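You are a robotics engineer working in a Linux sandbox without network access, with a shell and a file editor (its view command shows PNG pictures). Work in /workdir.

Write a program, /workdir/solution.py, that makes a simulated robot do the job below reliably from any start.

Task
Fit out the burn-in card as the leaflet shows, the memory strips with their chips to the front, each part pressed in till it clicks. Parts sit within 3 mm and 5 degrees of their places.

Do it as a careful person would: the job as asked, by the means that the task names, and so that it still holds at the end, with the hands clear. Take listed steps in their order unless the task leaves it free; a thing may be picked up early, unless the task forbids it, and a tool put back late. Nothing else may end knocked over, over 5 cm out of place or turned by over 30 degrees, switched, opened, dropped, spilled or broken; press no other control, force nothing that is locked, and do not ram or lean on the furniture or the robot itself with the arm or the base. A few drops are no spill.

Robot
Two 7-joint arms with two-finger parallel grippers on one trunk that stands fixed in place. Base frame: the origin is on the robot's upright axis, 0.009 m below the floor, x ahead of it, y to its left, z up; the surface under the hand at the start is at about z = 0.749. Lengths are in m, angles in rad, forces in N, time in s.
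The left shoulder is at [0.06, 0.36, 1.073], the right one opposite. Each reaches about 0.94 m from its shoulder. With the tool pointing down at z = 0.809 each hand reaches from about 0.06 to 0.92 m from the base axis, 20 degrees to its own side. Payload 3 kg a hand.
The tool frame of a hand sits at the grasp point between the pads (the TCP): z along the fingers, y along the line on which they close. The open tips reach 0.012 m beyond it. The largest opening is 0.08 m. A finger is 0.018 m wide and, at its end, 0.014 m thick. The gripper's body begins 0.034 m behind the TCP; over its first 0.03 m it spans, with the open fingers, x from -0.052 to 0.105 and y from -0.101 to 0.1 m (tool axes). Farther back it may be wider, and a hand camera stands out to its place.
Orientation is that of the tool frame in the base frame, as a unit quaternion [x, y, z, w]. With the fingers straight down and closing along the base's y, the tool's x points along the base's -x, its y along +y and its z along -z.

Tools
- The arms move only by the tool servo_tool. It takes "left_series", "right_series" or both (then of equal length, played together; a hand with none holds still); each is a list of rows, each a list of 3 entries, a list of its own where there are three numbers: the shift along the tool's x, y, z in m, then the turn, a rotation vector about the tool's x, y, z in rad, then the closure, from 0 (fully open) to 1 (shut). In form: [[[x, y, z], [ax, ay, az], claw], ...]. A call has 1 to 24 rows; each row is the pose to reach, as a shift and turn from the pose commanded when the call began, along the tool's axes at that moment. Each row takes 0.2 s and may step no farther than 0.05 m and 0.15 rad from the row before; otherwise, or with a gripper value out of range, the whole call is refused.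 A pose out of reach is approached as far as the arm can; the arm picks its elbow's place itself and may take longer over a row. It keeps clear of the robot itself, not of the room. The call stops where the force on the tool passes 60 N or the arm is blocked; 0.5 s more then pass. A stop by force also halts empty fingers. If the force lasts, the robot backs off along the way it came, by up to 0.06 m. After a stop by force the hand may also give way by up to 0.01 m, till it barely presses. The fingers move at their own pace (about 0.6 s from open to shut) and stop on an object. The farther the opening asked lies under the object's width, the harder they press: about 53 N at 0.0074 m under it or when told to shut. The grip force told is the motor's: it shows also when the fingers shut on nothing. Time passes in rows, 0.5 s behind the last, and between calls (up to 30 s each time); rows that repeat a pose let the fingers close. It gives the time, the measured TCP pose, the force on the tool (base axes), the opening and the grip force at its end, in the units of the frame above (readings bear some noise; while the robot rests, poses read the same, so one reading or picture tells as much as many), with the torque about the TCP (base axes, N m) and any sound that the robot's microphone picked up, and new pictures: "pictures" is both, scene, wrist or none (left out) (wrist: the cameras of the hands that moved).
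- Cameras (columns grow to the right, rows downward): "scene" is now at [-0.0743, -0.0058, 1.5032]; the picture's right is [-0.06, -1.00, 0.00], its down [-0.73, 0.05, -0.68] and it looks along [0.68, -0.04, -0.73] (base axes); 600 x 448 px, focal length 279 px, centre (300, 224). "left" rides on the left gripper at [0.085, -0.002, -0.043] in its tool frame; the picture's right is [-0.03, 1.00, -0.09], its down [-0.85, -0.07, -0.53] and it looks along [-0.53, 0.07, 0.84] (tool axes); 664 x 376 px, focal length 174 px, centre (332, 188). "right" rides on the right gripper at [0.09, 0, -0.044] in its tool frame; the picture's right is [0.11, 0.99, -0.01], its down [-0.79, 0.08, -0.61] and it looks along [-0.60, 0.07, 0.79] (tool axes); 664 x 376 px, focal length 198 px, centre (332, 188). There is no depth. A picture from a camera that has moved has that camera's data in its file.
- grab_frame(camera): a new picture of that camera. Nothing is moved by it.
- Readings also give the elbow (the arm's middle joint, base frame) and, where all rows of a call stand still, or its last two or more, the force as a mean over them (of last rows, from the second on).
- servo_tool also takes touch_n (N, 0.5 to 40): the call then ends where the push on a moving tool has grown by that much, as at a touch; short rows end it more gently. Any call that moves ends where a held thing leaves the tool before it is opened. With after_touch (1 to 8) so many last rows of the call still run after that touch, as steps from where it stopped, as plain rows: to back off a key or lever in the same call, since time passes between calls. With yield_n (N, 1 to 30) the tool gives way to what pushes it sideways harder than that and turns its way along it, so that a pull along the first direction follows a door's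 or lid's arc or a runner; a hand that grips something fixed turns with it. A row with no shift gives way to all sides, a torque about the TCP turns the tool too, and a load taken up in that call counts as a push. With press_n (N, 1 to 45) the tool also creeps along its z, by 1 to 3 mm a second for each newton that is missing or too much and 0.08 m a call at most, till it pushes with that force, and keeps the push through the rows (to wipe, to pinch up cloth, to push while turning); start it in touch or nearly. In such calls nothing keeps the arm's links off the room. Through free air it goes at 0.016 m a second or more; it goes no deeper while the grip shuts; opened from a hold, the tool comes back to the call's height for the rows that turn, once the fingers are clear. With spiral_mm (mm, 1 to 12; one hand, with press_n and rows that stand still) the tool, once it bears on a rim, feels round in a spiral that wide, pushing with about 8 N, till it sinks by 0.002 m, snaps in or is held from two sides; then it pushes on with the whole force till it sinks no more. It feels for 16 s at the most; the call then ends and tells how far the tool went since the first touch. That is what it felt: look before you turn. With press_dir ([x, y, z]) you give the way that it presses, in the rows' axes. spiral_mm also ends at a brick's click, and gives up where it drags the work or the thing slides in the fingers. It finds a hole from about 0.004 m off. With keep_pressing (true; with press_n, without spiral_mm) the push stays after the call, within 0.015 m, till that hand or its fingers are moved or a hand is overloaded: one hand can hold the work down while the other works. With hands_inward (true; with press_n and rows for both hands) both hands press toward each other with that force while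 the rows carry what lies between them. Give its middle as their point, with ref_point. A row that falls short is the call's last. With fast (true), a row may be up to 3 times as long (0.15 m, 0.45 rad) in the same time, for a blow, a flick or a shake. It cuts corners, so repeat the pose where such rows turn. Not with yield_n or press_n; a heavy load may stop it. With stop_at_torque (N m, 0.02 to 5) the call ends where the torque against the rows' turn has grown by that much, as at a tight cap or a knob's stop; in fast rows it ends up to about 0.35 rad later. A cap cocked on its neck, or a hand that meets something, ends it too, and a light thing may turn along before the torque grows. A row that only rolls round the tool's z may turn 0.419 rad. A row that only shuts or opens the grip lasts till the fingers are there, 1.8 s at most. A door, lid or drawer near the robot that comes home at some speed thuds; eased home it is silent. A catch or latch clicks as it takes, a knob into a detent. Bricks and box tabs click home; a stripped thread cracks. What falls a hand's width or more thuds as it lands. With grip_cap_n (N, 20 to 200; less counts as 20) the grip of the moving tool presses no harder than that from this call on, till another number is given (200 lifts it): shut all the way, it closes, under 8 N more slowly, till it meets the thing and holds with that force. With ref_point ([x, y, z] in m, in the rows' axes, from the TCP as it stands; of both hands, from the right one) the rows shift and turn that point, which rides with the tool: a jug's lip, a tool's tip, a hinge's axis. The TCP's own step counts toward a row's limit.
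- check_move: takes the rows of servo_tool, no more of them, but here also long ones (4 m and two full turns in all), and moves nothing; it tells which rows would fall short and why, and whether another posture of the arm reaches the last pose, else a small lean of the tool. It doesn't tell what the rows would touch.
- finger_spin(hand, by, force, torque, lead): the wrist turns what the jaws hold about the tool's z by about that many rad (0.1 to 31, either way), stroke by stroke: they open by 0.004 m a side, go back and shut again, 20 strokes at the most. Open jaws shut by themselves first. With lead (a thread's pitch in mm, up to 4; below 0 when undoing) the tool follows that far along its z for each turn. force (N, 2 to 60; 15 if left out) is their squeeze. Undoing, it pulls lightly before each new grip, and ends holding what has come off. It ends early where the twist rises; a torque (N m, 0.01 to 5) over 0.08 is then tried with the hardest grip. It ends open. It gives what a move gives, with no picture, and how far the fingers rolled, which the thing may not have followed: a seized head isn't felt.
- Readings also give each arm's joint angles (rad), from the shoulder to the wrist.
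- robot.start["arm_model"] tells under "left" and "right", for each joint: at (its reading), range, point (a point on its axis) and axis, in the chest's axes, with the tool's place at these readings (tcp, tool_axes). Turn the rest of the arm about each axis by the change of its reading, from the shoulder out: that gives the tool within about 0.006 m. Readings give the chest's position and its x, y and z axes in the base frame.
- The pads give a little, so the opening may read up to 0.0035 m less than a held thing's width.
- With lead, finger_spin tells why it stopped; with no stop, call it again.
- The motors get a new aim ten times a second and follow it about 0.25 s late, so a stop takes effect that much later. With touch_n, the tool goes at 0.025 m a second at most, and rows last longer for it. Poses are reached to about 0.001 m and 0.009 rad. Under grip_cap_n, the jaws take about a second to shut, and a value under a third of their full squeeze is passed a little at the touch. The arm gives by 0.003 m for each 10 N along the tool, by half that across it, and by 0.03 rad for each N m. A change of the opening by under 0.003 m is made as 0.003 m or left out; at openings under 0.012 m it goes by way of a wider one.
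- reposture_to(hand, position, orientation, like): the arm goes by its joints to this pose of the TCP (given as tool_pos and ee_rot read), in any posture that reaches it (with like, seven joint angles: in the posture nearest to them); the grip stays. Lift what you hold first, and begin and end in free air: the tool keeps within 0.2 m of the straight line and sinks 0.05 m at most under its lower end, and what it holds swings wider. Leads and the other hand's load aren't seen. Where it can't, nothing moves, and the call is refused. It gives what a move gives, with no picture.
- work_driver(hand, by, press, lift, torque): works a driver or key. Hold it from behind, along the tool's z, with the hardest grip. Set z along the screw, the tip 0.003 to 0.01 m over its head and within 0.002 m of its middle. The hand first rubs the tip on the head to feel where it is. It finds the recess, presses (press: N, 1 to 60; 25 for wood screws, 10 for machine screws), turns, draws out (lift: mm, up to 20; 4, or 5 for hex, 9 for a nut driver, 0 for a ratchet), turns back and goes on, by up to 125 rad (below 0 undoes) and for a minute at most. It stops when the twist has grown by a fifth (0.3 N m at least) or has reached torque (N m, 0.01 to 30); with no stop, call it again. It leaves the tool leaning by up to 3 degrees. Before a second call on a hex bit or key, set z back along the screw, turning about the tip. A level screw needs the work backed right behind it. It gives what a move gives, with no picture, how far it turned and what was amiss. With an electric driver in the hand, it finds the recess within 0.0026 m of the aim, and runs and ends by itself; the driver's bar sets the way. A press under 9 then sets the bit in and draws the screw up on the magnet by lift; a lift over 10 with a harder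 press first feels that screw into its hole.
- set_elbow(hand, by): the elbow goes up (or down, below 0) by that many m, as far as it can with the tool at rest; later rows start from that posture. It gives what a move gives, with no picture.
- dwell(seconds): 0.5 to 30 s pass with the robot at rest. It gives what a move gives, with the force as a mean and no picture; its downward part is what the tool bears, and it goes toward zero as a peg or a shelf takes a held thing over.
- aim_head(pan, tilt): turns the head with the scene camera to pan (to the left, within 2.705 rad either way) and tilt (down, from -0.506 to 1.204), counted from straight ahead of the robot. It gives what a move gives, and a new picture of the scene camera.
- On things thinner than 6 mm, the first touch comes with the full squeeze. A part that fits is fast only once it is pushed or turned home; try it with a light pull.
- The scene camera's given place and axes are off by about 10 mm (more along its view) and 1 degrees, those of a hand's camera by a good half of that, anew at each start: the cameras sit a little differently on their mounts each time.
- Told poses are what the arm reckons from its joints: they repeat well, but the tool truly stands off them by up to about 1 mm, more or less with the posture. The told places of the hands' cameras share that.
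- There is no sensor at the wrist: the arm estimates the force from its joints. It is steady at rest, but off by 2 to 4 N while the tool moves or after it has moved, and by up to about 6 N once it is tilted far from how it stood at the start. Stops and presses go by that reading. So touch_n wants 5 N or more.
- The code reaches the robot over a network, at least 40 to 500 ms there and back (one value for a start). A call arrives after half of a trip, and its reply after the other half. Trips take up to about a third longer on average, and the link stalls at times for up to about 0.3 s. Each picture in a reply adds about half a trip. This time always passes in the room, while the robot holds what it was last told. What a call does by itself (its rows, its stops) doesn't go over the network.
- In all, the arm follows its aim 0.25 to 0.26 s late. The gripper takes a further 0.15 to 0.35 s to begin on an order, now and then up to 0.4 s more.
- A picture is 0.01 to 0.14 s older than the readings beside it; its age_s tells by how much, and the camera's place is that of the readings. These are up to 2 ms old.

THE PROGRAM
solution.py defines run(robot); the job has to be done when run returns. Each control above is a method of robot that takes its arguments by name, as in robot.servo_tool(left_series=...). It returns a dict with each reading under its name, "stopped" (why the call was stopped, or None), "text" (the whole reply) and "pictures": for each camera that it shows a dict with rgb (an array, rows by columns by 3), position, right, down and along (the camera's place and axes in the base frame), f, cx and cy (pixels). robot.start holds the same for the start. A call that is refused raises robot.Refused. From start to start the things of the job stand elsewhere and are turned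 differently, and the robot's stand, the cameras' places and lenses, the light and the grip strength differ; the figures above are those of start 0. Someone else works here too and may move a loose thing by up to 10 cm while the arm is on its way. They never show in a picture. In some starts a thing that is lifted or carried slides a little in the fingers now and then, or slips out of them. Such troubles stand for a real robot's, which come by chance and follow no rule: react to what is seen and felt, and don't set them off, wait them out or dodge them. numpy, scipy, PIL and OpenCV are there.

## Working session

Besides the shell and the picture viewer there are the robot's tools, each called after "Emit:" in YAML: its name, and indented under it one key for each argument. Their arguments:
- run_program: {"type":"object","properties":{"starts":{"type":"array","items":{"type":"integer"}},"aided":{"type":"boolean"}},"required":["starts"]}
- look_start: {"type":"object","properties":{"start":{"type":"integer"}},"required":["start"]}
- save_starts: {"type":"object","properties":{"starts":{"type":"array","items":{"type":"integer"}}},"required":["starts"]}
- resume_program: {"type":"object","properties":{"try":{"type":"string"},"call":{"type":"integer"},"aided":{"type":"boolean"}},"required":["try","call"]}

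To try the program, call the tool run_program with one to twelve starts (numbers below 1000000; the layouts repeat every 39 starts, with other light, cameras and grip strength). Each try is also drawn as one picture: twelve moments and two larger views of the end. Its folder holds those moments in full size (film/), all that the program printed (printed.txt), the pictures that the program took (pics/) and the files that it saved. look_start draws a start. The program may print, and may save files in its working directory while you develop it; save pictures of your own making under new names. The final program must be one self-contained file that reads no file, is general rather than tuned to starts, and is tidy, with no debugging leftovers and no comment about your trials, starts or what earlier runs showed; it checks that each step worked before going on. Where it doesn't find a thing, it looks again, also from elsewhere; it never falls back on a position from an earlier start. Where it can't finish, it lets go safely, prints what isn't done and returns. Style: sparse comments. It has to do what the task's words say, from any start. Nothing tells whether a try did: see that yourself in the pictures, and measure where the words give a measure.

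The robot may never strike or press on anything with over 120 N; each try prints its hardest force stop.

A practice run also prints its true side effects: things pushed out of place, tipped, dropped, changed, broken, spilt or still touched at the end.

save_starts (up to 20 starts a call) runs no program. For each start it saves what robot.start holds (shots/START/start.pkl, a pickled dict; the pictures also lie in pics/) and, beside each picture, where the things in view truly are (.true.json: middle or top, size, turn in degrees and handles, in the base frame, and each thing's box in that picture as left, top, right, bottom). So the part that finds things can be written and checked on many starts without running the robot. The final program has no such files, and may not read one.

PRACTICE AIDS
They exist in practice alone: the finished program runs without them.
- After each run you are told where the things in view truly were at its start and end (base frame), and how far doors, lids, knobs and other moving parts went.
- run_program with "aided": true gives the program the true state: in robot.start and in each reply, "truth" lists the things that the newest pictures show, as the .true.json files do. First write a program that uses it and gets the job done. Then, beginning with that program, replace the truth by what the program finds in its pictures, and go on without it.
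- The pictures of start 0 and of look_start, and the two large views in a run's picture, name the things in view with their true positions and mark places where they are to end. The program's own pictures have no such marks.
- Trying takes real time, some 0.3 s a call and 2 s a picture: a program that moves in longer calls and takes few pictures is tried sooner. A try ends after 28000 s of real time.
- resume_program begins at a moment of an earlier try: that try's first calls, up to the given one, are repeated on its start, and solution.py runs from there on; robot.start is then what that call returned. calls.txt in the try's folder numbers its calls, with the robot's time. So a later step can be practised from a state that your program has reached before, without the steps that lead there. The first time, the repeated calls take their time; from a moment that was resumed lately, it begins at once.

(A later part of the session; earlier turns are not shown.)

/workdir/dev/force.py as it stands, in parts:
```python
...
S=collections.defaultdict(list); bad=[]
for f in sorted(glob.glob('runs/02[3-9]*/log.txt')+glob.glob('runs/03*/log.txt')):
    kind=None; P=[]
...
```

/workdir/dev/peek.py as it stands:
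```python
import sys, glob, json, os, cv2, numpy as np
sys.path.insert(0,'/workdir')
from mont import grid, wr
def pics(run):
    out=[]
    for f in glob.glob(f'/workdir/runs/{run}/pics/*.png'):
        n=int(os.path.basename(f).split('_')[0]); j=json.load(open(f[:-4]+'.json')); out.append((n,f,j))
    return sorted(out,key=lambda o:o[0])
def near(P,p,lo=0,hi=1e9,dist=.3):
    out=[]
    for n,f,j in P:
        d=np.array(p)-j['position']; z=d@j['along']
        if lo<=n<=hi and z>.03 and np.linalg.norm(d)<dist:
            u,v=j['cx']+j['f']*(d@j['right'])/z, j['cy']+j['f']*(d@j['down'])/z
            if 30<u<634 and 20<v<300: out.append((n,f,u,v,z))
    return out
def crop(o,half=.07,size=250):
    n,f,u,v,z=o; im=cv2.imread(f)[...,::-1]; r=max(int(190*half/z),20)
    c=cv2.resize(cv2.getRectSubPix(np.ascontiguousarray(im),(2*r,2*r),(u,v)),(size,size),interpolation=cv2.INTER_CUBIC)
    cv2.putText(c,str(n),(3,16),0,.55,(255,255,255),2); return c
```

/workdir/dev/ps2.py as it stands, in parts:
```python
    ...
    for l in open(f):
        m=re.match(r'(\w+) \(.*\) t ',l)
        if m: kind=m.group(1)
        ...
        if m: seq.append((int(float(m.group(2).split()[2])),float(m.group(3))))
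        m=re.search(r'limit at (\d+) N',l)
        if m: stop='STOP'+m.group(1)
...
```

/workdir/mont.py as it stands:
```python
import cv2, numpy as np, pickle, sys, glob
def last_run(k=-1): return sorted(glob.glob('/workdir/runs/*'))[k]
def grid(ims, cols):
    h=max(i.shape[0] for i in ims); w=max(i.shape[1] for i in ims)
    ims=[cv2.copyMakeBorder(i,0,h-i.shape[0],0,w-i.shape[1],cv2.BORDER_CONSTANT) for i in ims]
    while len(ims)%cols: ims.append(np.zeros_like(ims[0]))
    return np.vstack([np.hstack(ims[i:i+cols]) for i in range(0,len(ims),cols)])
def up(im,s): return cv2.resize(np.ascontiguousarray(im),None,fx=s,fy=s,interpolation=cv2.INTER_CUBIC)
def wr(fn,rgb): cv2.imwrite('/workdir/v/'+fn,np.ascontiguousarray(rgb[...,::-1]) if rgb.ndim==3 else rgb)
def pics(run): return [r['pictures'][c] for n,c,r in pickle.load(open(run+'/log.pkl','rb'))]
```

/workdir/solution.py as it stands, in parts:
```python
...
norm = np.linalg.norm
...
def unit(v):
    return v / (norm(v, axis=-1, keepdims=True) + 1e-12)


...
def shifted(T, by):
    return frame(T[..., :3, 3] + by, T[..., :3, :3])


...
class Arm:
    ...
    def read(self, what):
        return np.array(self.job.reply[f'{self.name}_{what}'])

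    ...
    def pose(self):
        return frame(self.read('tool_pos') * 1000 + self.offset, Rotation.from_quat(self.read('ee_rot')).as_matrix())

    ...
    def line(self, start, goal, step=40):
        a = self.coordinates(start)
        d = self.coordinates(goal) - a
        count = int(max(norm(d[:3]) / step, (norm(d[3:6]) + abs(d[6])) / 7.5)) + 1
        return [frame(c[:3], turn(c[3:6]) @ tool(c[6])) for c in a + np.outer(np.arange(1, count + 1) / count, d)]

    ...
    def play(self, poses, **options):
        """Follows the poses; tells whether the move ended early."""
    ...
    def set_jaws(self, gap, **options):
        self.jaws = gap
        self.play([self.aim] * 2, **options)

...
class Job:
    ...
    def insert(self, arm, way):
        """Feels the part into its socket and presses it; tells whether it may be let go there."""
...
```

View /workdir/v/a.png

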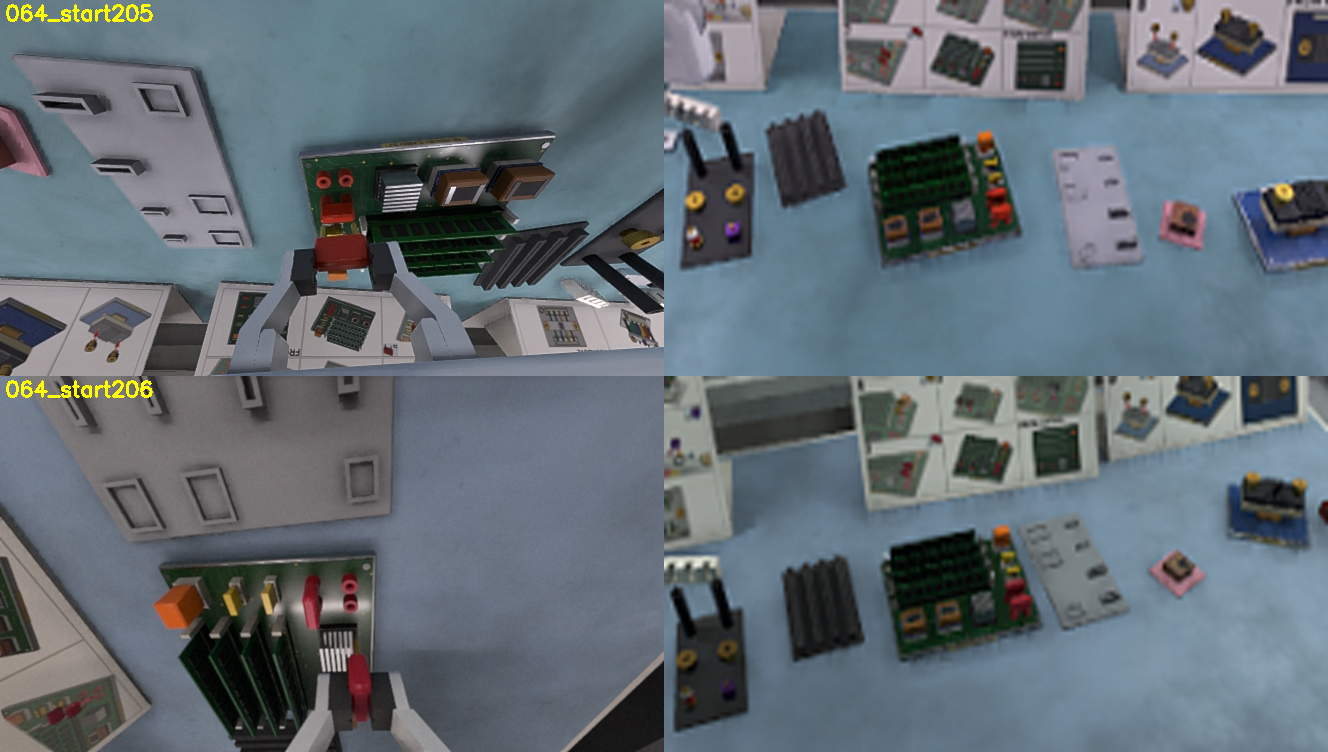

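```bash
cd /workdir && grep -B3 -A1 "^! .*force" runs/0[2-5]*/log.txt | sed 's#runs/##; s#/log.txt##' | cut -c1-210 | tail -70; cat dev/force.py | head -20
```

```text
021_start3-   push [4.4 2.8 17.7] [-3. -3. 34.] 3.7
021_start3-  heard snap
021_start3:! right [659. -82. 766.] stopped in row 3 (right hand): the force on the tool passed its limit at 69 N (the readings are from after the stop); the commanded pose is now the measured one []
021_start3-   push [0. 0. 0.] [3. 1. 1.] -0.7
--
022_start3-   push [2. 2.7 11.6] [-2. -1. 24.] 4.3
022_start3-   push [3.3 3.6 16.6] [-3. -2. 33.] 3.3
022_start3-  heard snap
022_start3:! right [638. 9. 767.] stopped in row 3 (right hand): the force on the tool passed its limit at 60 N (the readings are from after the stop); the commanded pose is now the measured one []
022_start3-   push [0. 0. 0.] [0. -1. 2.] 0.1
--
023_start11-   push [0.3 1. 5.3] [-1. 1. 9.] 4.0
023_start11-   push [1.6 1.6 10.8] [-1. 1. 18.] 4.0
023_start11-  heard snap
023_start11:! right [720. -67. 779.] stopped in row 4 (right hand): the force on the tool passed its limit at 60 N (the readings are from after the stop); the commanded pose is now the measured one []
023_start11-   push [0. 0. 0.] [-1. -1. 2.] -0.8
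--
023_start7-  offer left [-1.3 0.3 -1.5 0.2 15.8 1.2] 0.69 off [-0.2 -1.5 -1.9] yaw 1 tilt 44/61
023_start7-  taker 2.1 w 4 [0. 0. 12.8] [0. 0. -1.]
023_start7-  closed 4.2 3.9 59.6 [2. -3.5 1.]
023_start7:! left [528. -28. 792.] stopped in row 2 (right hand): the force on the tool passed its limit at 60 N (the readings are from after the stop); the commanded pose is now the measured one []
023_start7-  seat cost [1.15 inf]
--
025_start17-   push [3.3 -0.7 13.1] [-2. 0. 17.] 7.6
025_start17-   push [4.5 -1.2 18.5] [-5. 2. 28.] 7.5
025_start17-   push [5.3 -1.8 22.5] [-5. 2. 33.] 7.3
025_start17:! left [677. 36. 756.] stopped in row 4 (left hand): the force on the tool passed its limit at 103 N (the readings are from after the stop); the commanded pose is now the measured one []
025_start17-   push [0. 0. 0.] [-0. -2. -5.] -0.2
--
025_start17-   push [1.2 -1.8 9.5] [-4. 4. 11.] 11.7
025_start17-   push [2.5 -2.7 14.2] [-5. 4. 18.] 11.7
025_start17-   push [3.9 -3.7 19.4] [-3. 4. 25.] 11.6
025_start17:! left [678. 36. 766.] stopped in row 6 (left hand): the force on the tool passed its limit at 92 N (the readings are from after the stop); the commanded pose is now the measured one []
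025_start17-   push [0. 0. 0.] [-5. 2. -3.] 6.6
--
027_start46-  pick right 9.0 w 29 tilt 0 grip [32. 10. 0.] off [0.5 0.2 0.6] yaw -0 tilt 90/90
027_start46-  confirm [-0.12 0.05 0.36 -0.02] 0.76
027_start46-  down True -3.0 [0.6 -1.3 5.]
027_start46:! right [552. 56. 748.] stopped in row 1 (right hand): the force on the tool passed its limit at 78 N (the readings are from after the stop); the commanded pose is now the measured one []
027_start46-  closed 28.6 9.1 1.1 [0. 2. -0.3]
--
028_start19-  pick left 9.8 w 2 tilt 10 grip [-3.3 0. 18.71] off [-0. 1.7 -0.7] yaw -1 tilt 3/0
028_start19-  confirm [0.19 0.52 -0.03 -0.38] 0.22
028_start19-  down False 0.0 [-0.9 1.8 6.8]
028_start19:! left [613. 207. 785.] stopped in row 1 (left hand): the force on the tool passed its limit at 60 N (the readings are from after the stop); the commanded pose is now the measured one []
028_start19-  closed 2.2 0.2 27.0 [-1. -0.6 0.4]
--
030_start49-   push [1.4 -0.8 6.4] [-3. 1. 12.] 6.8
030_start49-   push [2.3 -1.2 10.2] [-2. 2. 18.] 6.6
030_start49-  heard snap
030_start49:! left [624. 83. 762.] stopped in row 5 (left hand): the force on the tool passed its limit at 69 N (the readings are from after the stop); the commanded pose is now the measured one []
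030_start49-   push [0. 0. 0.] [1. -1. -1.] 1.7
--
031_start52-   push [3.4 -2.4 15.7] [-6. 4. 28.] 5.7
031_start52-   push [4.4 -3.2 19.6] [-3. 3. 32.] 5.7
031_start52-  heard snap
031_start52:! left [622. -11. 758.] stopped in row 1 (left hand): the force on the tool passed its limit at 75 N (the readings are from after the stop); the commanded pose is now the measured one []
031_start52-   push [0. 0. 0.] [-4. -0. 1.] 1.4
--
043_start53-   push [1.8 3.7 19.5] [1. -4. 35.] 3.3
043_start53-   push [2.3 4.6 23.3] [2. -3. 40.] 3.2
043_start53-  heard snap
043_start53:! right [643. 95. 748.] stopped in row 5 (right hand): the force on the tool passed its limit at 95 N (the readings are from after the stop); the commanded pose is now the measured one []
043_start53-   push [0. 0. 0.] [2. -2. 5.] -0.7
--
043_start69-   push [2.2 -1.2 9.7] [-1. 1. 16.] 7.9
043_start69-   push [3. -1.7 13.2] [0. -0. 22.] 5.5
043_start69-  heard snap
043_start69:! left [577. -157. 759.] stopped in row 5 (left hand): the force on the tool passed its limit at 60 N (the readings are from after the stop); the commanded pose is now the measured one []
043_start69-   push [0. 0. 0.] [1. -2. 2.] 1.5
import glob,re,numpy as np,collections
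S=collections.defaultdict(list); bad=[]
for f in sorted(glob.glob('runs/02[3-9]*/log.txt')+glob.glob('runs/03*/log.txt')):
    kind=None; P=[]
    for l in open(f).read().split('\n'):
        if re.match(r'^(strip|relay|fuse|flash|sink|link) ',l): kind=l.split()[0]
        if l.startswith('  touch') or l.startswith('  fingertips'): P=[]; h0=float(re.search(r'\[(.*?)\]',l)[1].split()[2]) if 'touch' in l else 99
        m=re.match(r'   push \[.*?\] \[(.*?)\] (\S+)',l)
        if m: P.append((float(m[1].split()[2]),float(m[2])))
        if l.startswith('  pressed'):
            if 'True' in l: S[kind].append((len(P),P[-2] if len(P)>1 else (0,h0),P[-1][1] if P else h0))
            else: bad.append((f[5:16],kind,h0,P))
for k,v in S.items():
    print(k,len(v),np.bincount([n for n,_,_ in v]),'end',np.percentile([e for _,_,e in v],[0,50,100]).round(1))
    for n in range(3,8):
        h=[p[1] for m,p,_ in v if m==n]
        if h: print('   step',n,'height before',np.percentile(h,[0,50,90,100]).round(1))
for b in bad: print(b)
```

Emit:
run_program:
  starts: [208,209,210,211]

```text
start 208: the program ran to its end; ended at 1738 s after 986 calls; force stops 1, the hardest at 67 N; side effects: none; picture: runs/065_start208/film.png
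truly, at the start (base frame, m): memory strip middle [0.539, 0.289, 0.76], turned -178.0 degrees; memory strip middle [0.54, 0.265, 0.76], turned -178.0 degrees; memory strip middle [0.541, 0.242, 0.76], turned -178.0 degrees; memory strip middle [0.542, 0.216, 0.76], turned 2.0 degrees; flash carrier middle [0.445, 0.123, 0.749], turned -170.0 degrees; flash carrier middle [0.763, 0.093, 0.749], turned -130.0 degrees; heat sink middle [0.585, -0.094, 0.755], turned 123.0 degrees; orange relay middle [0.766, -0.011, 0.746], turned -103.0 degrees; blade fuse middle [0.762, -0.071, 0.741], turned 115.0 degrees; blade fuse middle [0.707, -0.256, 0.741], turned 110.0 degrees; bias link middle [0.846, -0.198, 0.743], turned -137.0 degrees; bias link middle [0.481, -0.125, 0.743], turned 158.0 degrees; spacer sleeve middle [0.634, 0.398, 0.779], turned -85.0 degrees; clamp thumb nut middle [0.575, 0.392, 0.753], turned -85.0 degrees; cube sensor middle [0.518, 0.389, 0.756], turned -85.0 degrees; spacer sleeve middle [0.629, 0.451, 0.779], turned -85.0 degrees
truly, at the end (base frame, m): memory strip middle [0.631, 0.088, 0.769], turned -92.0 degrees; memory strip middle [0.607, 0.089, 0.769], turned -92.0 degrees; memory strip middle [0.656, 0.087, 0.769], turned -92.0 degrees; memory strip middle [0.68, 0.086, 0.769], turned -92.0 degrees; flash carrier middle [0.563, 0.144, 0.765], turned -92.0 degrees; flash carrier middle [0.561, 0.094, 0.765], turned -92.0 degrees; heat sink middle [0.559, 0.045, 0.765], turned -92.0 degrees; orange relay middle [0.667, -0.017, 0.768], turned 88.0 degrees; blade fuse middle [0.603, -0.015, 0.763], turned 88.0 degrees; blade fuse middle [0.63, -0.016, 0.763], turned 88.0 degrees; bias link middle [0.546, -0.007, 0.766], turned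 88.0 degrees; bias link middle [0.573, -0.008, 0.766], turned 88.0 degrees; clamp thumb nut middle [0.57, 0.447, 0.753], turned -85.0 degrees; socket thumb nut middle [0.659, -0.512, 0.807], turned -100.0 degrees; spacer sleeve middle [0.629, 0.451, 0.779], turned -85.0 degrees; fixture plate middle [0.523, 0.596, 0.791], turned -58.0 degrees
Setback with the link: it has to be laid in the open first.
All parts have clicked in.

start 209: the program ran to its end; ended at 1536 s after 767 calls; force stops 1, the hardest at 154 N; side effects: none; picture: runs/065_start209/film.png
truly, at the start (base frame, m): memory strip middle [0.755, 0.323, 0.753], turned -169.0 degrees; memory strip middle [0.76, 0.3, 0.753], turned -169.0 degrees; memory strip middle [0.764, 0.276, 0.753], turned -169.0 degrees; memory strip middle [0.768, 0.253, 0.753], turned -169.0 degrees; flash carrier middle [0.885, -0.135, 0.743], turned 62.0 degrees; flash carrier middle [0.579, -0.22, 0.743], turned -90.0 degrees; heat sink middle [0.842, -0.226, 0.743], turned -144.0 degrees; orange relay middle [0.675, -0.126, 0.746], turned -71.0 degrees; blade fuse middle [0.782, -0.221, 0.734], turned -167.0 degrees; blade fuse middle [0.565, -0.159, 0.734], turned 136.0 degrees; bias link middle [0.729, -0.209, 0.736], turned 159.0 degrees; bias link middle [0.701, -0.078, 0.742], turned 27.0 degrees; cube sensor middle [0.608, 0.354, 0.748], turned -72.0 degrees; round sensor middle [0.592, 0.404, 0.754], turned -72.0 degrees; clamp thumb nut middle [0.664, 0.371, 0.748], turned -72.0 degrees; plug holder middle [0.72, -0.126, 0.739], turned -92.0 degrees
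truly, at the end (base frame, m): memory strip middle [0.721, 0.092, 0.763], turned -93.0 degrees; memory strip middle [0.696, 0.094, 0.763], turned -93.0 degrees; memory strip middle [0.746, 0.091, 0.763], turned -93.0 degrees; memory strip middle [0.771, 0.09, 0.763], turned -93.0 degrees; flash carrier middle [0.65, 0.1, 0.758], turned 87.0 degrees; flash carrier middle [0.653, 0.15, 0.758], turned -93.0 degrees; heat sink middle [0.648, 0.05, 0.758], turned -94.0 degrees; orange relay middle [0.756, -0.014, 0.762], turned 87.0 degrees; blade fuse middle [0.691, -0.011, 0.757], turned 87.0 degrees; blade fuse middle [0.718, -0.012, 0.757], turned 87.0 degrees; bias link middle [0.633, -0.002, 0.759], turned 87.0 degrees; bias link middle [0.661, -0.003, 0.759], turned 87.0 degrees; round sensor middle [0.592, 0.404, 0.754], turned -72.0 degrees; fixture plate middle [0.611, 0.578, 0.792], turned -83.0 degrees; clamp thumb nut middle [0.647, 0.424, 0.748], turned -72.0 degrees; cube sensor middle [0.608, 0.354, 0.748], turned -72.0 degrees
All parts have clicked in.

start 210: the program ran to its end; ended at 5607 s after 3124 calls; force stops 0; side effects: none; picture: runs/065_start210/film.png
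truly, at the start (base frame, m): memory strip middle [0.575, 0.134, 0.771], turned -26.0 degrees; memory strip middle [0.564, 0.113, 0.771], turned -26.0 degrees; memory strip middle [0.554, 0.092, 0.771], turned -26.0 degrees; memory strip middle [0.544, 0.07, 0.771], turned -26.0 degrees; flash carrier middle [0.512, -0.387, 0.76], turned -22.0 degrees; flash carrier middle [0.753, -0.303, 0.76], turned -169.0 degrees; heat sink middle [0.746, -0.156, 0.76], turned -72.0 degrees; orange relay middle [0.442, -0.257, 0.757], turned -11.0 degrees; blade fuse middle [0.737, -0.431, 0.752], turned 99.0 degrees; blade fuse middle [0.752, -0.373, 0.752], turned -42.0 degrees; bias link middle [0.391, -0.246, 0.754], turned 144.0 degrees; bias link middle [0.737, -0.223, 0.754], turned 42.0 degrees; memory strip holder middle [0.56, 0.103, 0.758], turned -116.0 degrees; cube sensor middle [0.618, 0.194, 0.767], turned -112.0 degrees; clamp thumb nut middle [0.672, 0.171, 0.765], turned -112.0 degrees; plug holder middle [0.609, -0.313, 0.757], turned -96.0 degrees
truly, at the end (base frame, m): memory strip middle [0.612, -0.1, 0.78], turned -97.0 degrees; memory strip middle [0.685, -0.11, 0.78], turned -97.0 degrees; memory strip middle [0.636, -0.103, 0.781], turned -97.0 degrees; memory strip middle [0.661, -0.107, 0.78], turned -97.0 degrees; flash carrier middle [0.512, -0.387, 0.76], turned -22.0 degrees; flash carrier middle [0.753, -0.303, 0.76], turned -169.0 degrees; heat sink middle [0.746, -0.156, 0.76], turned -72.0 degrees; orange relay middle [0.663, -0.212, 0.779], turned 83.0 degrees; blade fuse middle [0.626, -0.207, 0.774], turned -97.0 degrees; bias link middle [0.391, -0.246, 0.754], turned 144.0 degrees; bias link middle [0.737, -0.223, 0.754], turned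 42.0 degrees; scorched contact block middle [0.537, -0.471, 0.763], turned -96.0 degrees; spare part pad middle [0.537, -0.471, 0.752], turned -96.0 degrees; socket thumb nut middle [0.587, -0.628, 0.809], turned -51.0 degrees; fixture plate middle [0.587, 0.401, 0.807], turned -67.0 degrees; pressure plate middle [0.61, -0.655, 0.798], turned -51.0 degrees
Setback with the strip: its holder came along with it.
Setback with the strip: its holder came along with it.
Setback with the fuse: it was moved.
Setback with the fuse: it can't be fitted as it is held.
Setback with the fuse: it wasn't found where a hand can take it.
Setback with the fuse: it wasn't found where a hand can take it.
Setback with the fuse: it wasn't found where a hand can take it.
Setback with the fuse: it wasn't found where a hand can take it.
Setback with the fuse: it wasn't found where a hand can take it.
Setback with the fuse: it wasn't found where a hand can take it.
Setback with the fuse: it wasn't found where a hand can take it.
Setback with the fuse: it wasn't found where a hand can take it.
Setback with the fuse: it wasn't found where a hand can take it.
Setback with the fuse: it wasn't found where a hand can take it.
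Setback with the fuse: it wasn't found where a hand can take it.
Setback with the fuse: it wasn't found where a hand can take it.
Setback with the fuse: it wasn't found where a hand can take it.
Setback with the fuse: it wasn't found where a hand can take it.
Setback with the fuse: it wasn't found where a hand can take it.
Setback with the fuse: it wasn't found where a hand can take it.
Not fitted: fuse, flash, flash, sink, link, link.

start 211: the program ran to its end; ended at 2179 s after 1143 calls; force stops 0; side effects: none; picture: runs/065_start211/film.png
truly, at the start (base frame, m): memory strip middle [0.676, 0.281, 0.77], turned 0.0 degrees; memory strip middle [0.673, 0.249, 0.77], turned -3.0 degrees; memory strip middle [0.671, 0.226, 0.77], turned -3.0 degrees; memory strip middle [0.67, 0.204, 0.77], turned -3.0 degrees; flash carrier middle [0.814, -0.235, 0.76], turned 63.0 degrees; flash carrier middle [0.538, -0.18, 0.76], turned 130.0 degrees; heat sink middle [0.482, -0.043, 0.76], turned -64.0 degrees; orange relay middle [0.415, -0.04, 0.757], turned 121.0 degrees; blade fuse middle [0.501, 0.032, 0.752], turned -123.0 degrees; blade fuse middle [0.667, -0.227, 0.752], turned 11.0 degrees; bias link middle [0.796, -0.04, 0.754], turned 17.0 degrees; bias link middle [0.867, -0.174, 0.754], turned 97.0 degrees; scorched contact block middle [0.611, -0.347, 0.764], turned -55.0 degrees; spare part pad middle [0.611, -0.347, 0.753]; plug holder middle [0.671, -0.142, 0.757], turned -85.0 degrees; socket thumb nut middle [0.669, -0.441, 0.817], turned -82.0 degrees
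truly, at the end (base frame, m): memory strip middle [0.705, 0.062, 0.779], turned -96.0 degrees; memory strip middle [0.633, 0.069, 0.779], turned -96.0 degrees; memory strip middle [0.657, 0.066, 0.779], turned -95.0 degrees; memory strip middle [0.681, 0.064, 0.78], turned -95.0 degrees; flash carrier middle [0.594, 0.124, 0.775], turned -95.0 degrees; flash carrier middle [0.589, 0.076, 0.775], turned 85.0 degrees; heat sink middle [0.585, 0.029, 0.775], turned -95.0 degrees; orange relay middle [0.687, -0.037, 0.779], turned 85.0 degrees; blade fuse middle [0.651, -0.034, 0.774], turned 85.0 degrees; blade fuse middle [0.625, -0.032, 0.774], turned 84.0 degrees; bias link middle [0.596, -0.023, 0.776], turned 85.0 degrees; bias link middle [0.569, -0.021, 0.776], turned 85.0 degrees; fixture plate middle [0.519, 0.579, 0.803], turned -84.0 degrees; socket thumb nut middle [0.669, -0.441, 0.817], turned -82.0 degrees; socket thumb nut middle [0.68, -0.521, 0.817], turned -82.0 degrees; clamp thumb nut middle [0.603, 0.415, 0.764], turned -88.0 degrees
Setback with the sink: the arm was held up.
Setback with the sink: it wasn't found where a hand can take it.
Setback with the link: it has to be laid in the open first.
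Setback with the link: it has to be laid in the open first.
All parts have clicked in.
```

```bash
cd /workdir; ls -l --time-style=+%T runs/02[5-7]*/solution.py runs/023*/solution.py runs/022*/solution.py | awk '{print $6,$7}' | tr '\n' ' '; python3 - <<'E'
import sys; sys.path.insert(0,'dev')
from peek import *
L=[l.split() for l in open('runs/065_start209/calls.txt')]
P=pics('065_start209'); P=[p for p in P if p[0]>0]; k=sum(l[3]=='grab_frame' for l in L[:131]); out=[]
for a,b in zip(L[130:],L[131:]):
    n=int(b[0]); d=float(b[1])-float(a[1])
    if b[3]=='grab_frame':
        j=P[k][2]; out.append((n,f"g{P[k][1].split('_')[-1][0]}{n}:{j['position'][2]*1000:.0f}",j['position'][2])); k+=1
    else: out.append((n,f"{d:.1f}" if b[3][0]=='s' else b[3][0],None))
run=[]; last=''
for n,s,z in out:
    if z:
        if len(run)>=5: print(last,' '.join(run))
        run=[]; last=s
    else: run.append(s)
print(last,' '.join(run))
L=[l.split() for l in open('runs/065_start210/calls.txt')]
P=[p for p in pics('065_start210') if p[0]>0]; k=0; run=0
for b in L:
    if b[3]=='grab_frame':
        if run>=6: print(f'{b[0]}/{k}/{run}',end=' ')
        k+=1; run=0
    else: run+=b[3][0]=='s'
E
```

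```text
01:15:07 runs/022_start2/solution.py 01:15:06 runs/022_start3/solution.py 01:15:07 runs/022_start4/solution.py 01:15:11 runs/022_start5/solution.py 01:56:01 runs/023_start10/solution.py 01:55:59 runs/023_start11/solution.py 01:56:29 runs/023_start6/solution.py 01:56:00 runs/023_start7/solution.py 01:55:56 runs/023_start8/solution.py 01:56:31 runs/023_start9/solution.py 04:15:11 runs/025_start15/solution.py 04:15:07 runs/025_start16/solution.py 04:15:11 runs/025_start17/solution.py 04:15:11 runs/025_start18/solution.py 04:54:44 runs/026_start39/solution.py 04:54:50 runs/026_start40/solution.py 04:55:23 runs/026_start42/solution.py 04:54:49 runs/026_start44/solution.py 04:54:45 runs/026_start46/solution.py 04:55:24 runs/026_start49/solution.py 04:55:27 runs/026_start51/solution.py 04:55:28 runs/026_start52/solution.py 06:03:07 runs/027_start16/solution.py 06:03:09 runs/027_start17/solution.py 06:03:09 runs/027_start46/solution.py gl170:846 1.5 2.6 3.6 1.7 4.4 2.1
gl182:828 1.9 1.3 1.7 2.7 2.1 1.4 1.5 2.2 2.0 c 2.9 1.8
gl218:837 1.4 2.6 3.0 1.5 4.3 2.0
gl230:821 2.1 1.3 3.1 2.2 1.3 1.6 2.3 2.1 c 3.4 2.2
gl265:833 1.4 2.5 2.9 1.8 4.3 1.9
gl277:817 2.2 1.3 2.8 2.1 1.1 1.5 2.4 1.9 c 3.1 1.9
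gl312:835 1.5 2.6 2.9 1.7 4.4 1.9
gl324:820 2.3 1.5 3.1 2.3 1.3 1.8 2.3 1.9 c 4.9 5.1
gr352:822 1.6 2.5 3.2 1.7 2.3 c c 5.8 1.5 4.1 1.3
gl368:854 2.6 1.5 2.2 1.7 1.8 2.0 c 5.7 r 5.7
gl381:838 2.5 1.4 3.2 1.7 1.8 2.2 2.1 2.3 2.1 2.0 2.4 2.6 2.0 c 4.9 r c 5.3 2.1
gl419:825 1.7 2.5 3.7 1.8 1.5 1.7 2.4 c c 5.8 1.9 4.5 1.3
gr437:857 2.1 1.5 2.3 1.7 1.5 1.9 c 5.6 r 5.7
gr450:836 2.4 1.4 3.1 1.9 2.2 1.3 1.7 2.1 c 3.4 2.3
gr477:830 1.6 2.4 3.4 1.5 2.3 c c 3.8 4.3 1.2
gl492:859 2.5 1.5 2.2 1.7 1.7 2.0 c 5.4 5.5
gl504:833 2.6 1.3 3.2 2.1 2.0 2.0 1.4 1.4 2.7 2.2 2.3 2.0 2.1 2.1 1.5 2.1 2.1 c 5.0 r c 5.1 1.9
gl546:824 1.5 2.6 3.1 1.6 2.3 c 3.7
gl556:814 2.8 1.4 3.3 2.0 1.9 1.8 2.3 2.0 2.1 1.5 1.2 1.6 1.9 c 5.0 6.0 2.5
gr591:886 1.4 2.6 3.3 1.7 2.3 c 3.5 1.9
gr602:885 3.1 1.3 3.1 2.1 1.1 2.2 1.9 c 3.9 1.9
gr628:825 1.6 2.6 3.2 1.7 2.4 c 3.6
gr638:811 3.2 1.3 2.6 2.1 2.1 2.2 2.1 2.2 2.0 1.5 2.2 c 3.6 2.0
gl670:823 1.5 2.5 3.0 1.8 2.3 c c 3.6 4.9 1.3
gr685:881 2.7 1.5 2.1 1.7 1.5 1.9 c 5.3 r 5.9
gr698:835 3.4 1.3 4.1 1.9 1.3 1.9 1.4 1.5 1.9 c 3.0 2.2
gr726:837 1.6 2.5 3.5 1.5 2.4 c c 3.5 4.0 1.4
gl741:859 2.7 1.5 2.3 1.5 1.5 1.9 c 5.4 r 5.5
gl754:840 3.5 1.3 2.9 2.2 2.0 2.0 2.0 2.3 3.2 1.7 1.7 1.9 5.0
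276/95/6 298/98/14 330/107/6 342/108/9 374/117/6 397/120/14 431/129/6 450/132/11 480/141/6 489/142/7 522/151/6 541/154/12 571/161/8 586/164/8 612/166/22 673/186/9 700/189/19 733/196/12 748/199/8 772/201/20 
```

View /workdir/runs/065_start210/film.png

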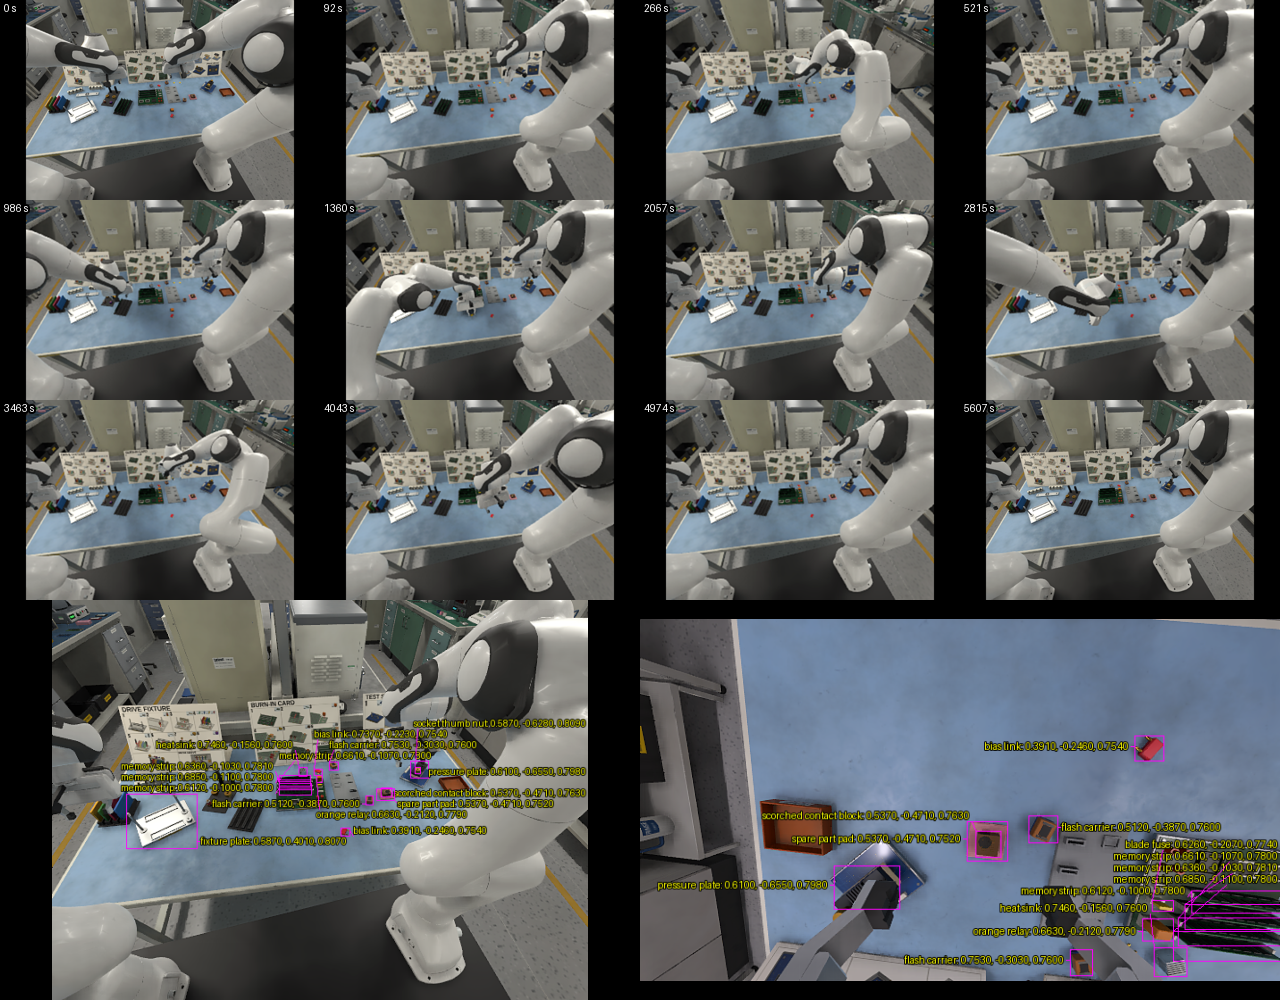

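```bash
cd /workdir && python3 - <<'E'
import sys,re; sys.path.insert(0,'dev')
from peek import *
for f in sorted(glob.glob('runs/0[2-5]*/log.txt')):
    P=[]
    for l in open(f):
        m=re.match(r'(\w+) \(.*\) t',l)
        if m: kind=m[1]
        if l.startswith('  closed'): g=l.split()[3]; P=[]
        if l.startswith('  fingertips'): g='tips'
        m=re.match(r'   push \[.*?\] \[(.*?)\] (\S+)',l)
        if m: P.append((float(m[1].split()[2]),float(m[2])))
        m=re.search(r'limit at (\d+)',l)
        if m and P: print(f[5:16],kind,'grip',g,'stop',m[1],P[-1])
P=[p for p in pics('065_start210') if p[0]>0]
T=np.array([.76,-.41,.75]); ims=[]; ks=[]
for k,(n,f,j) in enumerate(P):
    d=T-j['position']; z=d@j['along']
    if k>=166 and z>0 and np.linalg.norm(d)<.3 and abs(d@j['right']/z)<.8 and abs(d@j['down']/z)<.55: ks.append(k)
print(ks)
for k in [ks[i] for i in (0,6,7,10,14,18,22,26) if i<len(ks)]:
    im=cv2.imread(P[k][1])[...,::-1].copy(); cv2.putText(im,str(k),(5,20),0,.7,(255,255,0),2); ims.append(im)
wr('a.png',grid(ims,2))
E
cat > /tmp/h2.py <<'E'


def run(robot):
    job = Job(robot)
    job.kind = 'flash'
    arm = job.arms[1]
    arm.jaws = 0
    P = arm.pose[:2, 3] / 1000
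    def tell(tag):
        r = job.reply
        t = min([t for t in r['truth'] if t['name'] == 'flash carrier'], key=lambda t: norm(np.array(t['centre'][:2]) - P))
        print(tag, r.get('heard'), str(r.get('stopped'))[:90], arm.pose[:3, 3].round(1), arm.read('ft_force'), arm.read('grasp_force'), t['centre'], t['tilt'], t['yaw'])
        return r.get('heard') or r.get('stopped')
    tell('start')
    if CAP:
        arm.set_jaws(0, grip_cap_n=CAP)
        tell('cap')
    for k in range(6):
        outward = unit((arm.aim[:3, 3] - arm.shoulder) * [1, 1, 0])
        goal = shifted(arm.aim, -4.5 * Z - .9 * outward)
        arm.play(arm.line(arm.aim, goal, 1.5) + [goal] * 2)
        if tell('push') or arm.read('ft_force')[2] > 48:
            break
E
cp /tmp/solution_v5.py solution.py; cat /tmp/h2.py >> solution.py; echo "CAP = 0" >> solution.py
```

```text
021_start3/ relay grip 46.0 stop 69 (34.0, 3.7)
022_start3/ strip grip 46.5 stop 60 (33.0, 3.3)
023_start11 fuse grip 48.8 stop 60 (18.0, 4.0)
025_start17 strip grip 23.9 stop 103 (33.0, 7.3)
025_start17 strip grip 23.9 stop 92 (25.0, 11.6)
028_start19 strip grip 27.3 stop 60 (17.0, 0.4)
030_start49 fuse grip 63.8 stop 69 (18.0, 6.6)
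031_start52 fuse grip 65.4 stop 75 (32.0, 5.7)
043_start53 flash grip 42.1 stop 95 (40.0, 3.2)
043_start69 link grip 64.7 stop 60 (22.0, 5.5)
[166, 167, 168, 169, 170, 171, 172, 173, 174, 175, 176, 177, 178, 179, 180, 181, 182, 183, 184, 185, 207, 208, 209, 210, 211, 212, 233, 234, 247, 248, 249, 250, 251, 252, 261, 262, 291, 292, 305, 306, 307, 308, 309, 310, 319, 321, 322, 345, 346, 349, 350, 363, 364, 365, 366, 367, 368, 377, 378, 407, 408, 421, 422, 423, 424, 425, 426, 435, 465, 466, 481, 483, 484, 485, 486, 487, 488, 489, 490, 517, 518, 531, 532, 533, 534, 535, 536, 545, 546, 548, 575, 576, 589, 590, 591, 592, 593, 594, 609, 610, 633, 634, 647, 648, 649, 650, 651, 652, 685, 686, 699, 700, 701, 702, 703, 704, 719, 720, 722, 743, 744, 757, 758, 759, 760, 761, 762, 777, 778, 779, 780, 801, 802, 815, 816, 817, 818, 819, 820, 829, 830, 831, 832, 859, 860, 873, 874, 875, 876, 877, 878, 881, 882, 917, 918, 931, 932, 933, 934, 935, 936, 951, 952, 954, 975, 976, 989, 990, 991, 992, 993, 994, 1003, 1004, 1006, 1023, 1024, 1027, 1028, 1041, 1042, 1043, 1044, 1045, 1046, 1048, 1049, 1051, 1052]
```

View /workdir/v/a.png

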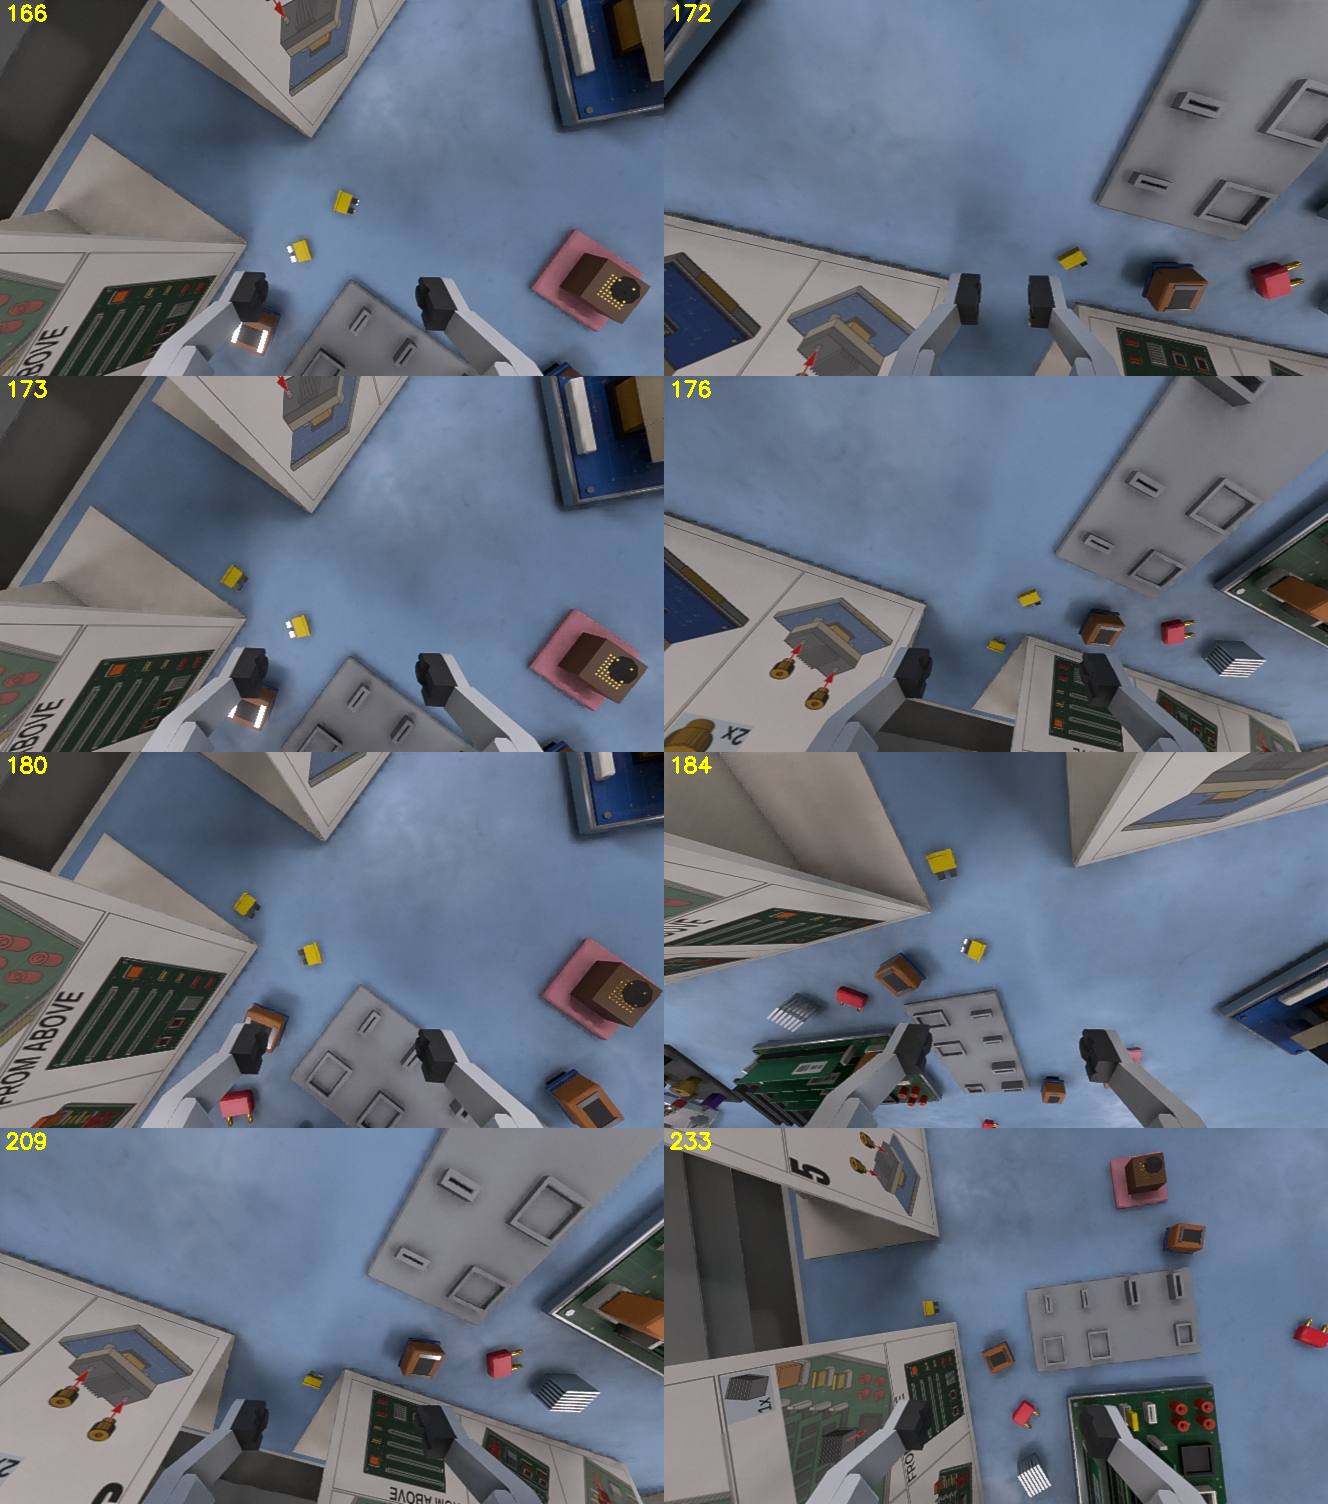

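Emit:
resume_program:
  try: "065_start209"
  call: 562
  aided: true

```text
start 209: the program ran to its end; ended at 1130 s after 4 calls; force stops 1, the hardest at 89 N; side effects: bi flash1 is still touched; picture: runs/066_start209/film.png
truly, at the start (base frame, m): memory strip middle [0.755, 0.323, 0.753], turned -169.0 degrees; memory strip middle [0.76, 0.3, 0.753], turned -169.0 degrees; memory strip middle [0.764, 0.276, 0.753], turned -169.0 degrees; memory strip middle [0.768, 0.253, 0.753], turned -169.0 degrees; flash carrier middle [0.885, -0.135, 0.743], turned 62.0 degrees; flash carrier middle [0.579, -0.22, 0.743], turned -90.0 degrees; heat sink middle [0.842, -0.226, 0.743], turned -144.0 degrees; orange relay middle [0.675, -0.126, 0.746], turned -71.0 degrees; blade fuse middle [0.782, -0.221, 0.734], turned -167.0 degrees; blade fuse middle [0.565, -0.159, 0.734], turned 136.0 degrees; bias link middle [0.729, -0.209, 0.736], turned 159.0 degrees; bias link middle [0.701, -0.078, 0.742], turned 27.0 degrees; cube sensor middle [0.608, 0.354, 0.748], turned -72.0 degrees; round sensor middle [0.592, 0.404, 0.754], turned -72.0 degrees; clamp thumb nut middle [0.664, 0.371, 0.748], turned -72.0 degrees; plug holder middle [0.72, -0.126, 0.739], turned -92.0 degrees
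truly, at the end (base frame, m): memory strip middle [0.721, 0.092, 0.763], turned -93.0 degrees; memory strip middle [0.696, 0.093, 0.763], turned -93.0 degrees; memory strip middle [0.746, 0.091, 0.763], turned -93.0 degrees; memory strip middle [0.771, 0.09, 0.763], turned -93.0 degrees; flash carrier middle [0.885, -0.135, 0.743], turned 62.0 degrees; flash carrier middle [0.653, 0.149, 0.758], turned -93.0 degrees; heat sink middle [0.842, -0.226, 0.743], turned -144.0 degrees; orange relay middle [0.756, -0.014, 0.762], turned 87.0 degrees; blade fuse middle [0.692, -0.011, 0.757], turned 87.0 degrees; blade fuse middle [0.719, -0.013, 0.757], turned 87.0 degrees; bias link middle [0.729, -0.209, 0.736], turned 159.0 degrees; bias link middle [0.701, -0.078, 0.742], turned 27.0 degrees; burn-in card middle [0.701, 0.07, 0.748], turned -93.0 degrees; memory strip holder middle [0.762, 0.289, 0.74], turned -78.0 degrees; cube sensor middle [0.608, 0.354, 0.748], turned -72.0 degrees; clamp thumb nut middle [0.664, 0.371, 0.748], turned -72.0 degrees
start None stopped in row 4 (left hand): the force on the tool changed by as much as was asked; the c [654.3 149.4 773.2] [ 1.8 -0.3 -0.5] 63.7 [0.654, 0.15, 0.762] 0 -93.0
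push None None [654.2 149.2 773.1] [-2.4  0.2  8.4] 63.9 [0.654, 0.15, 0.762] 0 -93.0
push None None [654.  149.2 773. ] [-4.1 -0.8 17.8] 64.2 [0.654, 0.15, 0.762] 0 -93.0
push None None [653.9 149.2 772.9] [-5.9  0.  25. ] 64.3 [0.654, 0.15, 0.762] 0 -93.0
push snap stopped in row 6 (left hand): the force on the tool passed its limit at 89 N (the readings [653.1 148.8 768.9] [ 0.3 -0.9  0.6] 64.1 [0.653, 0.149, 0.758] 0 -93.0
```

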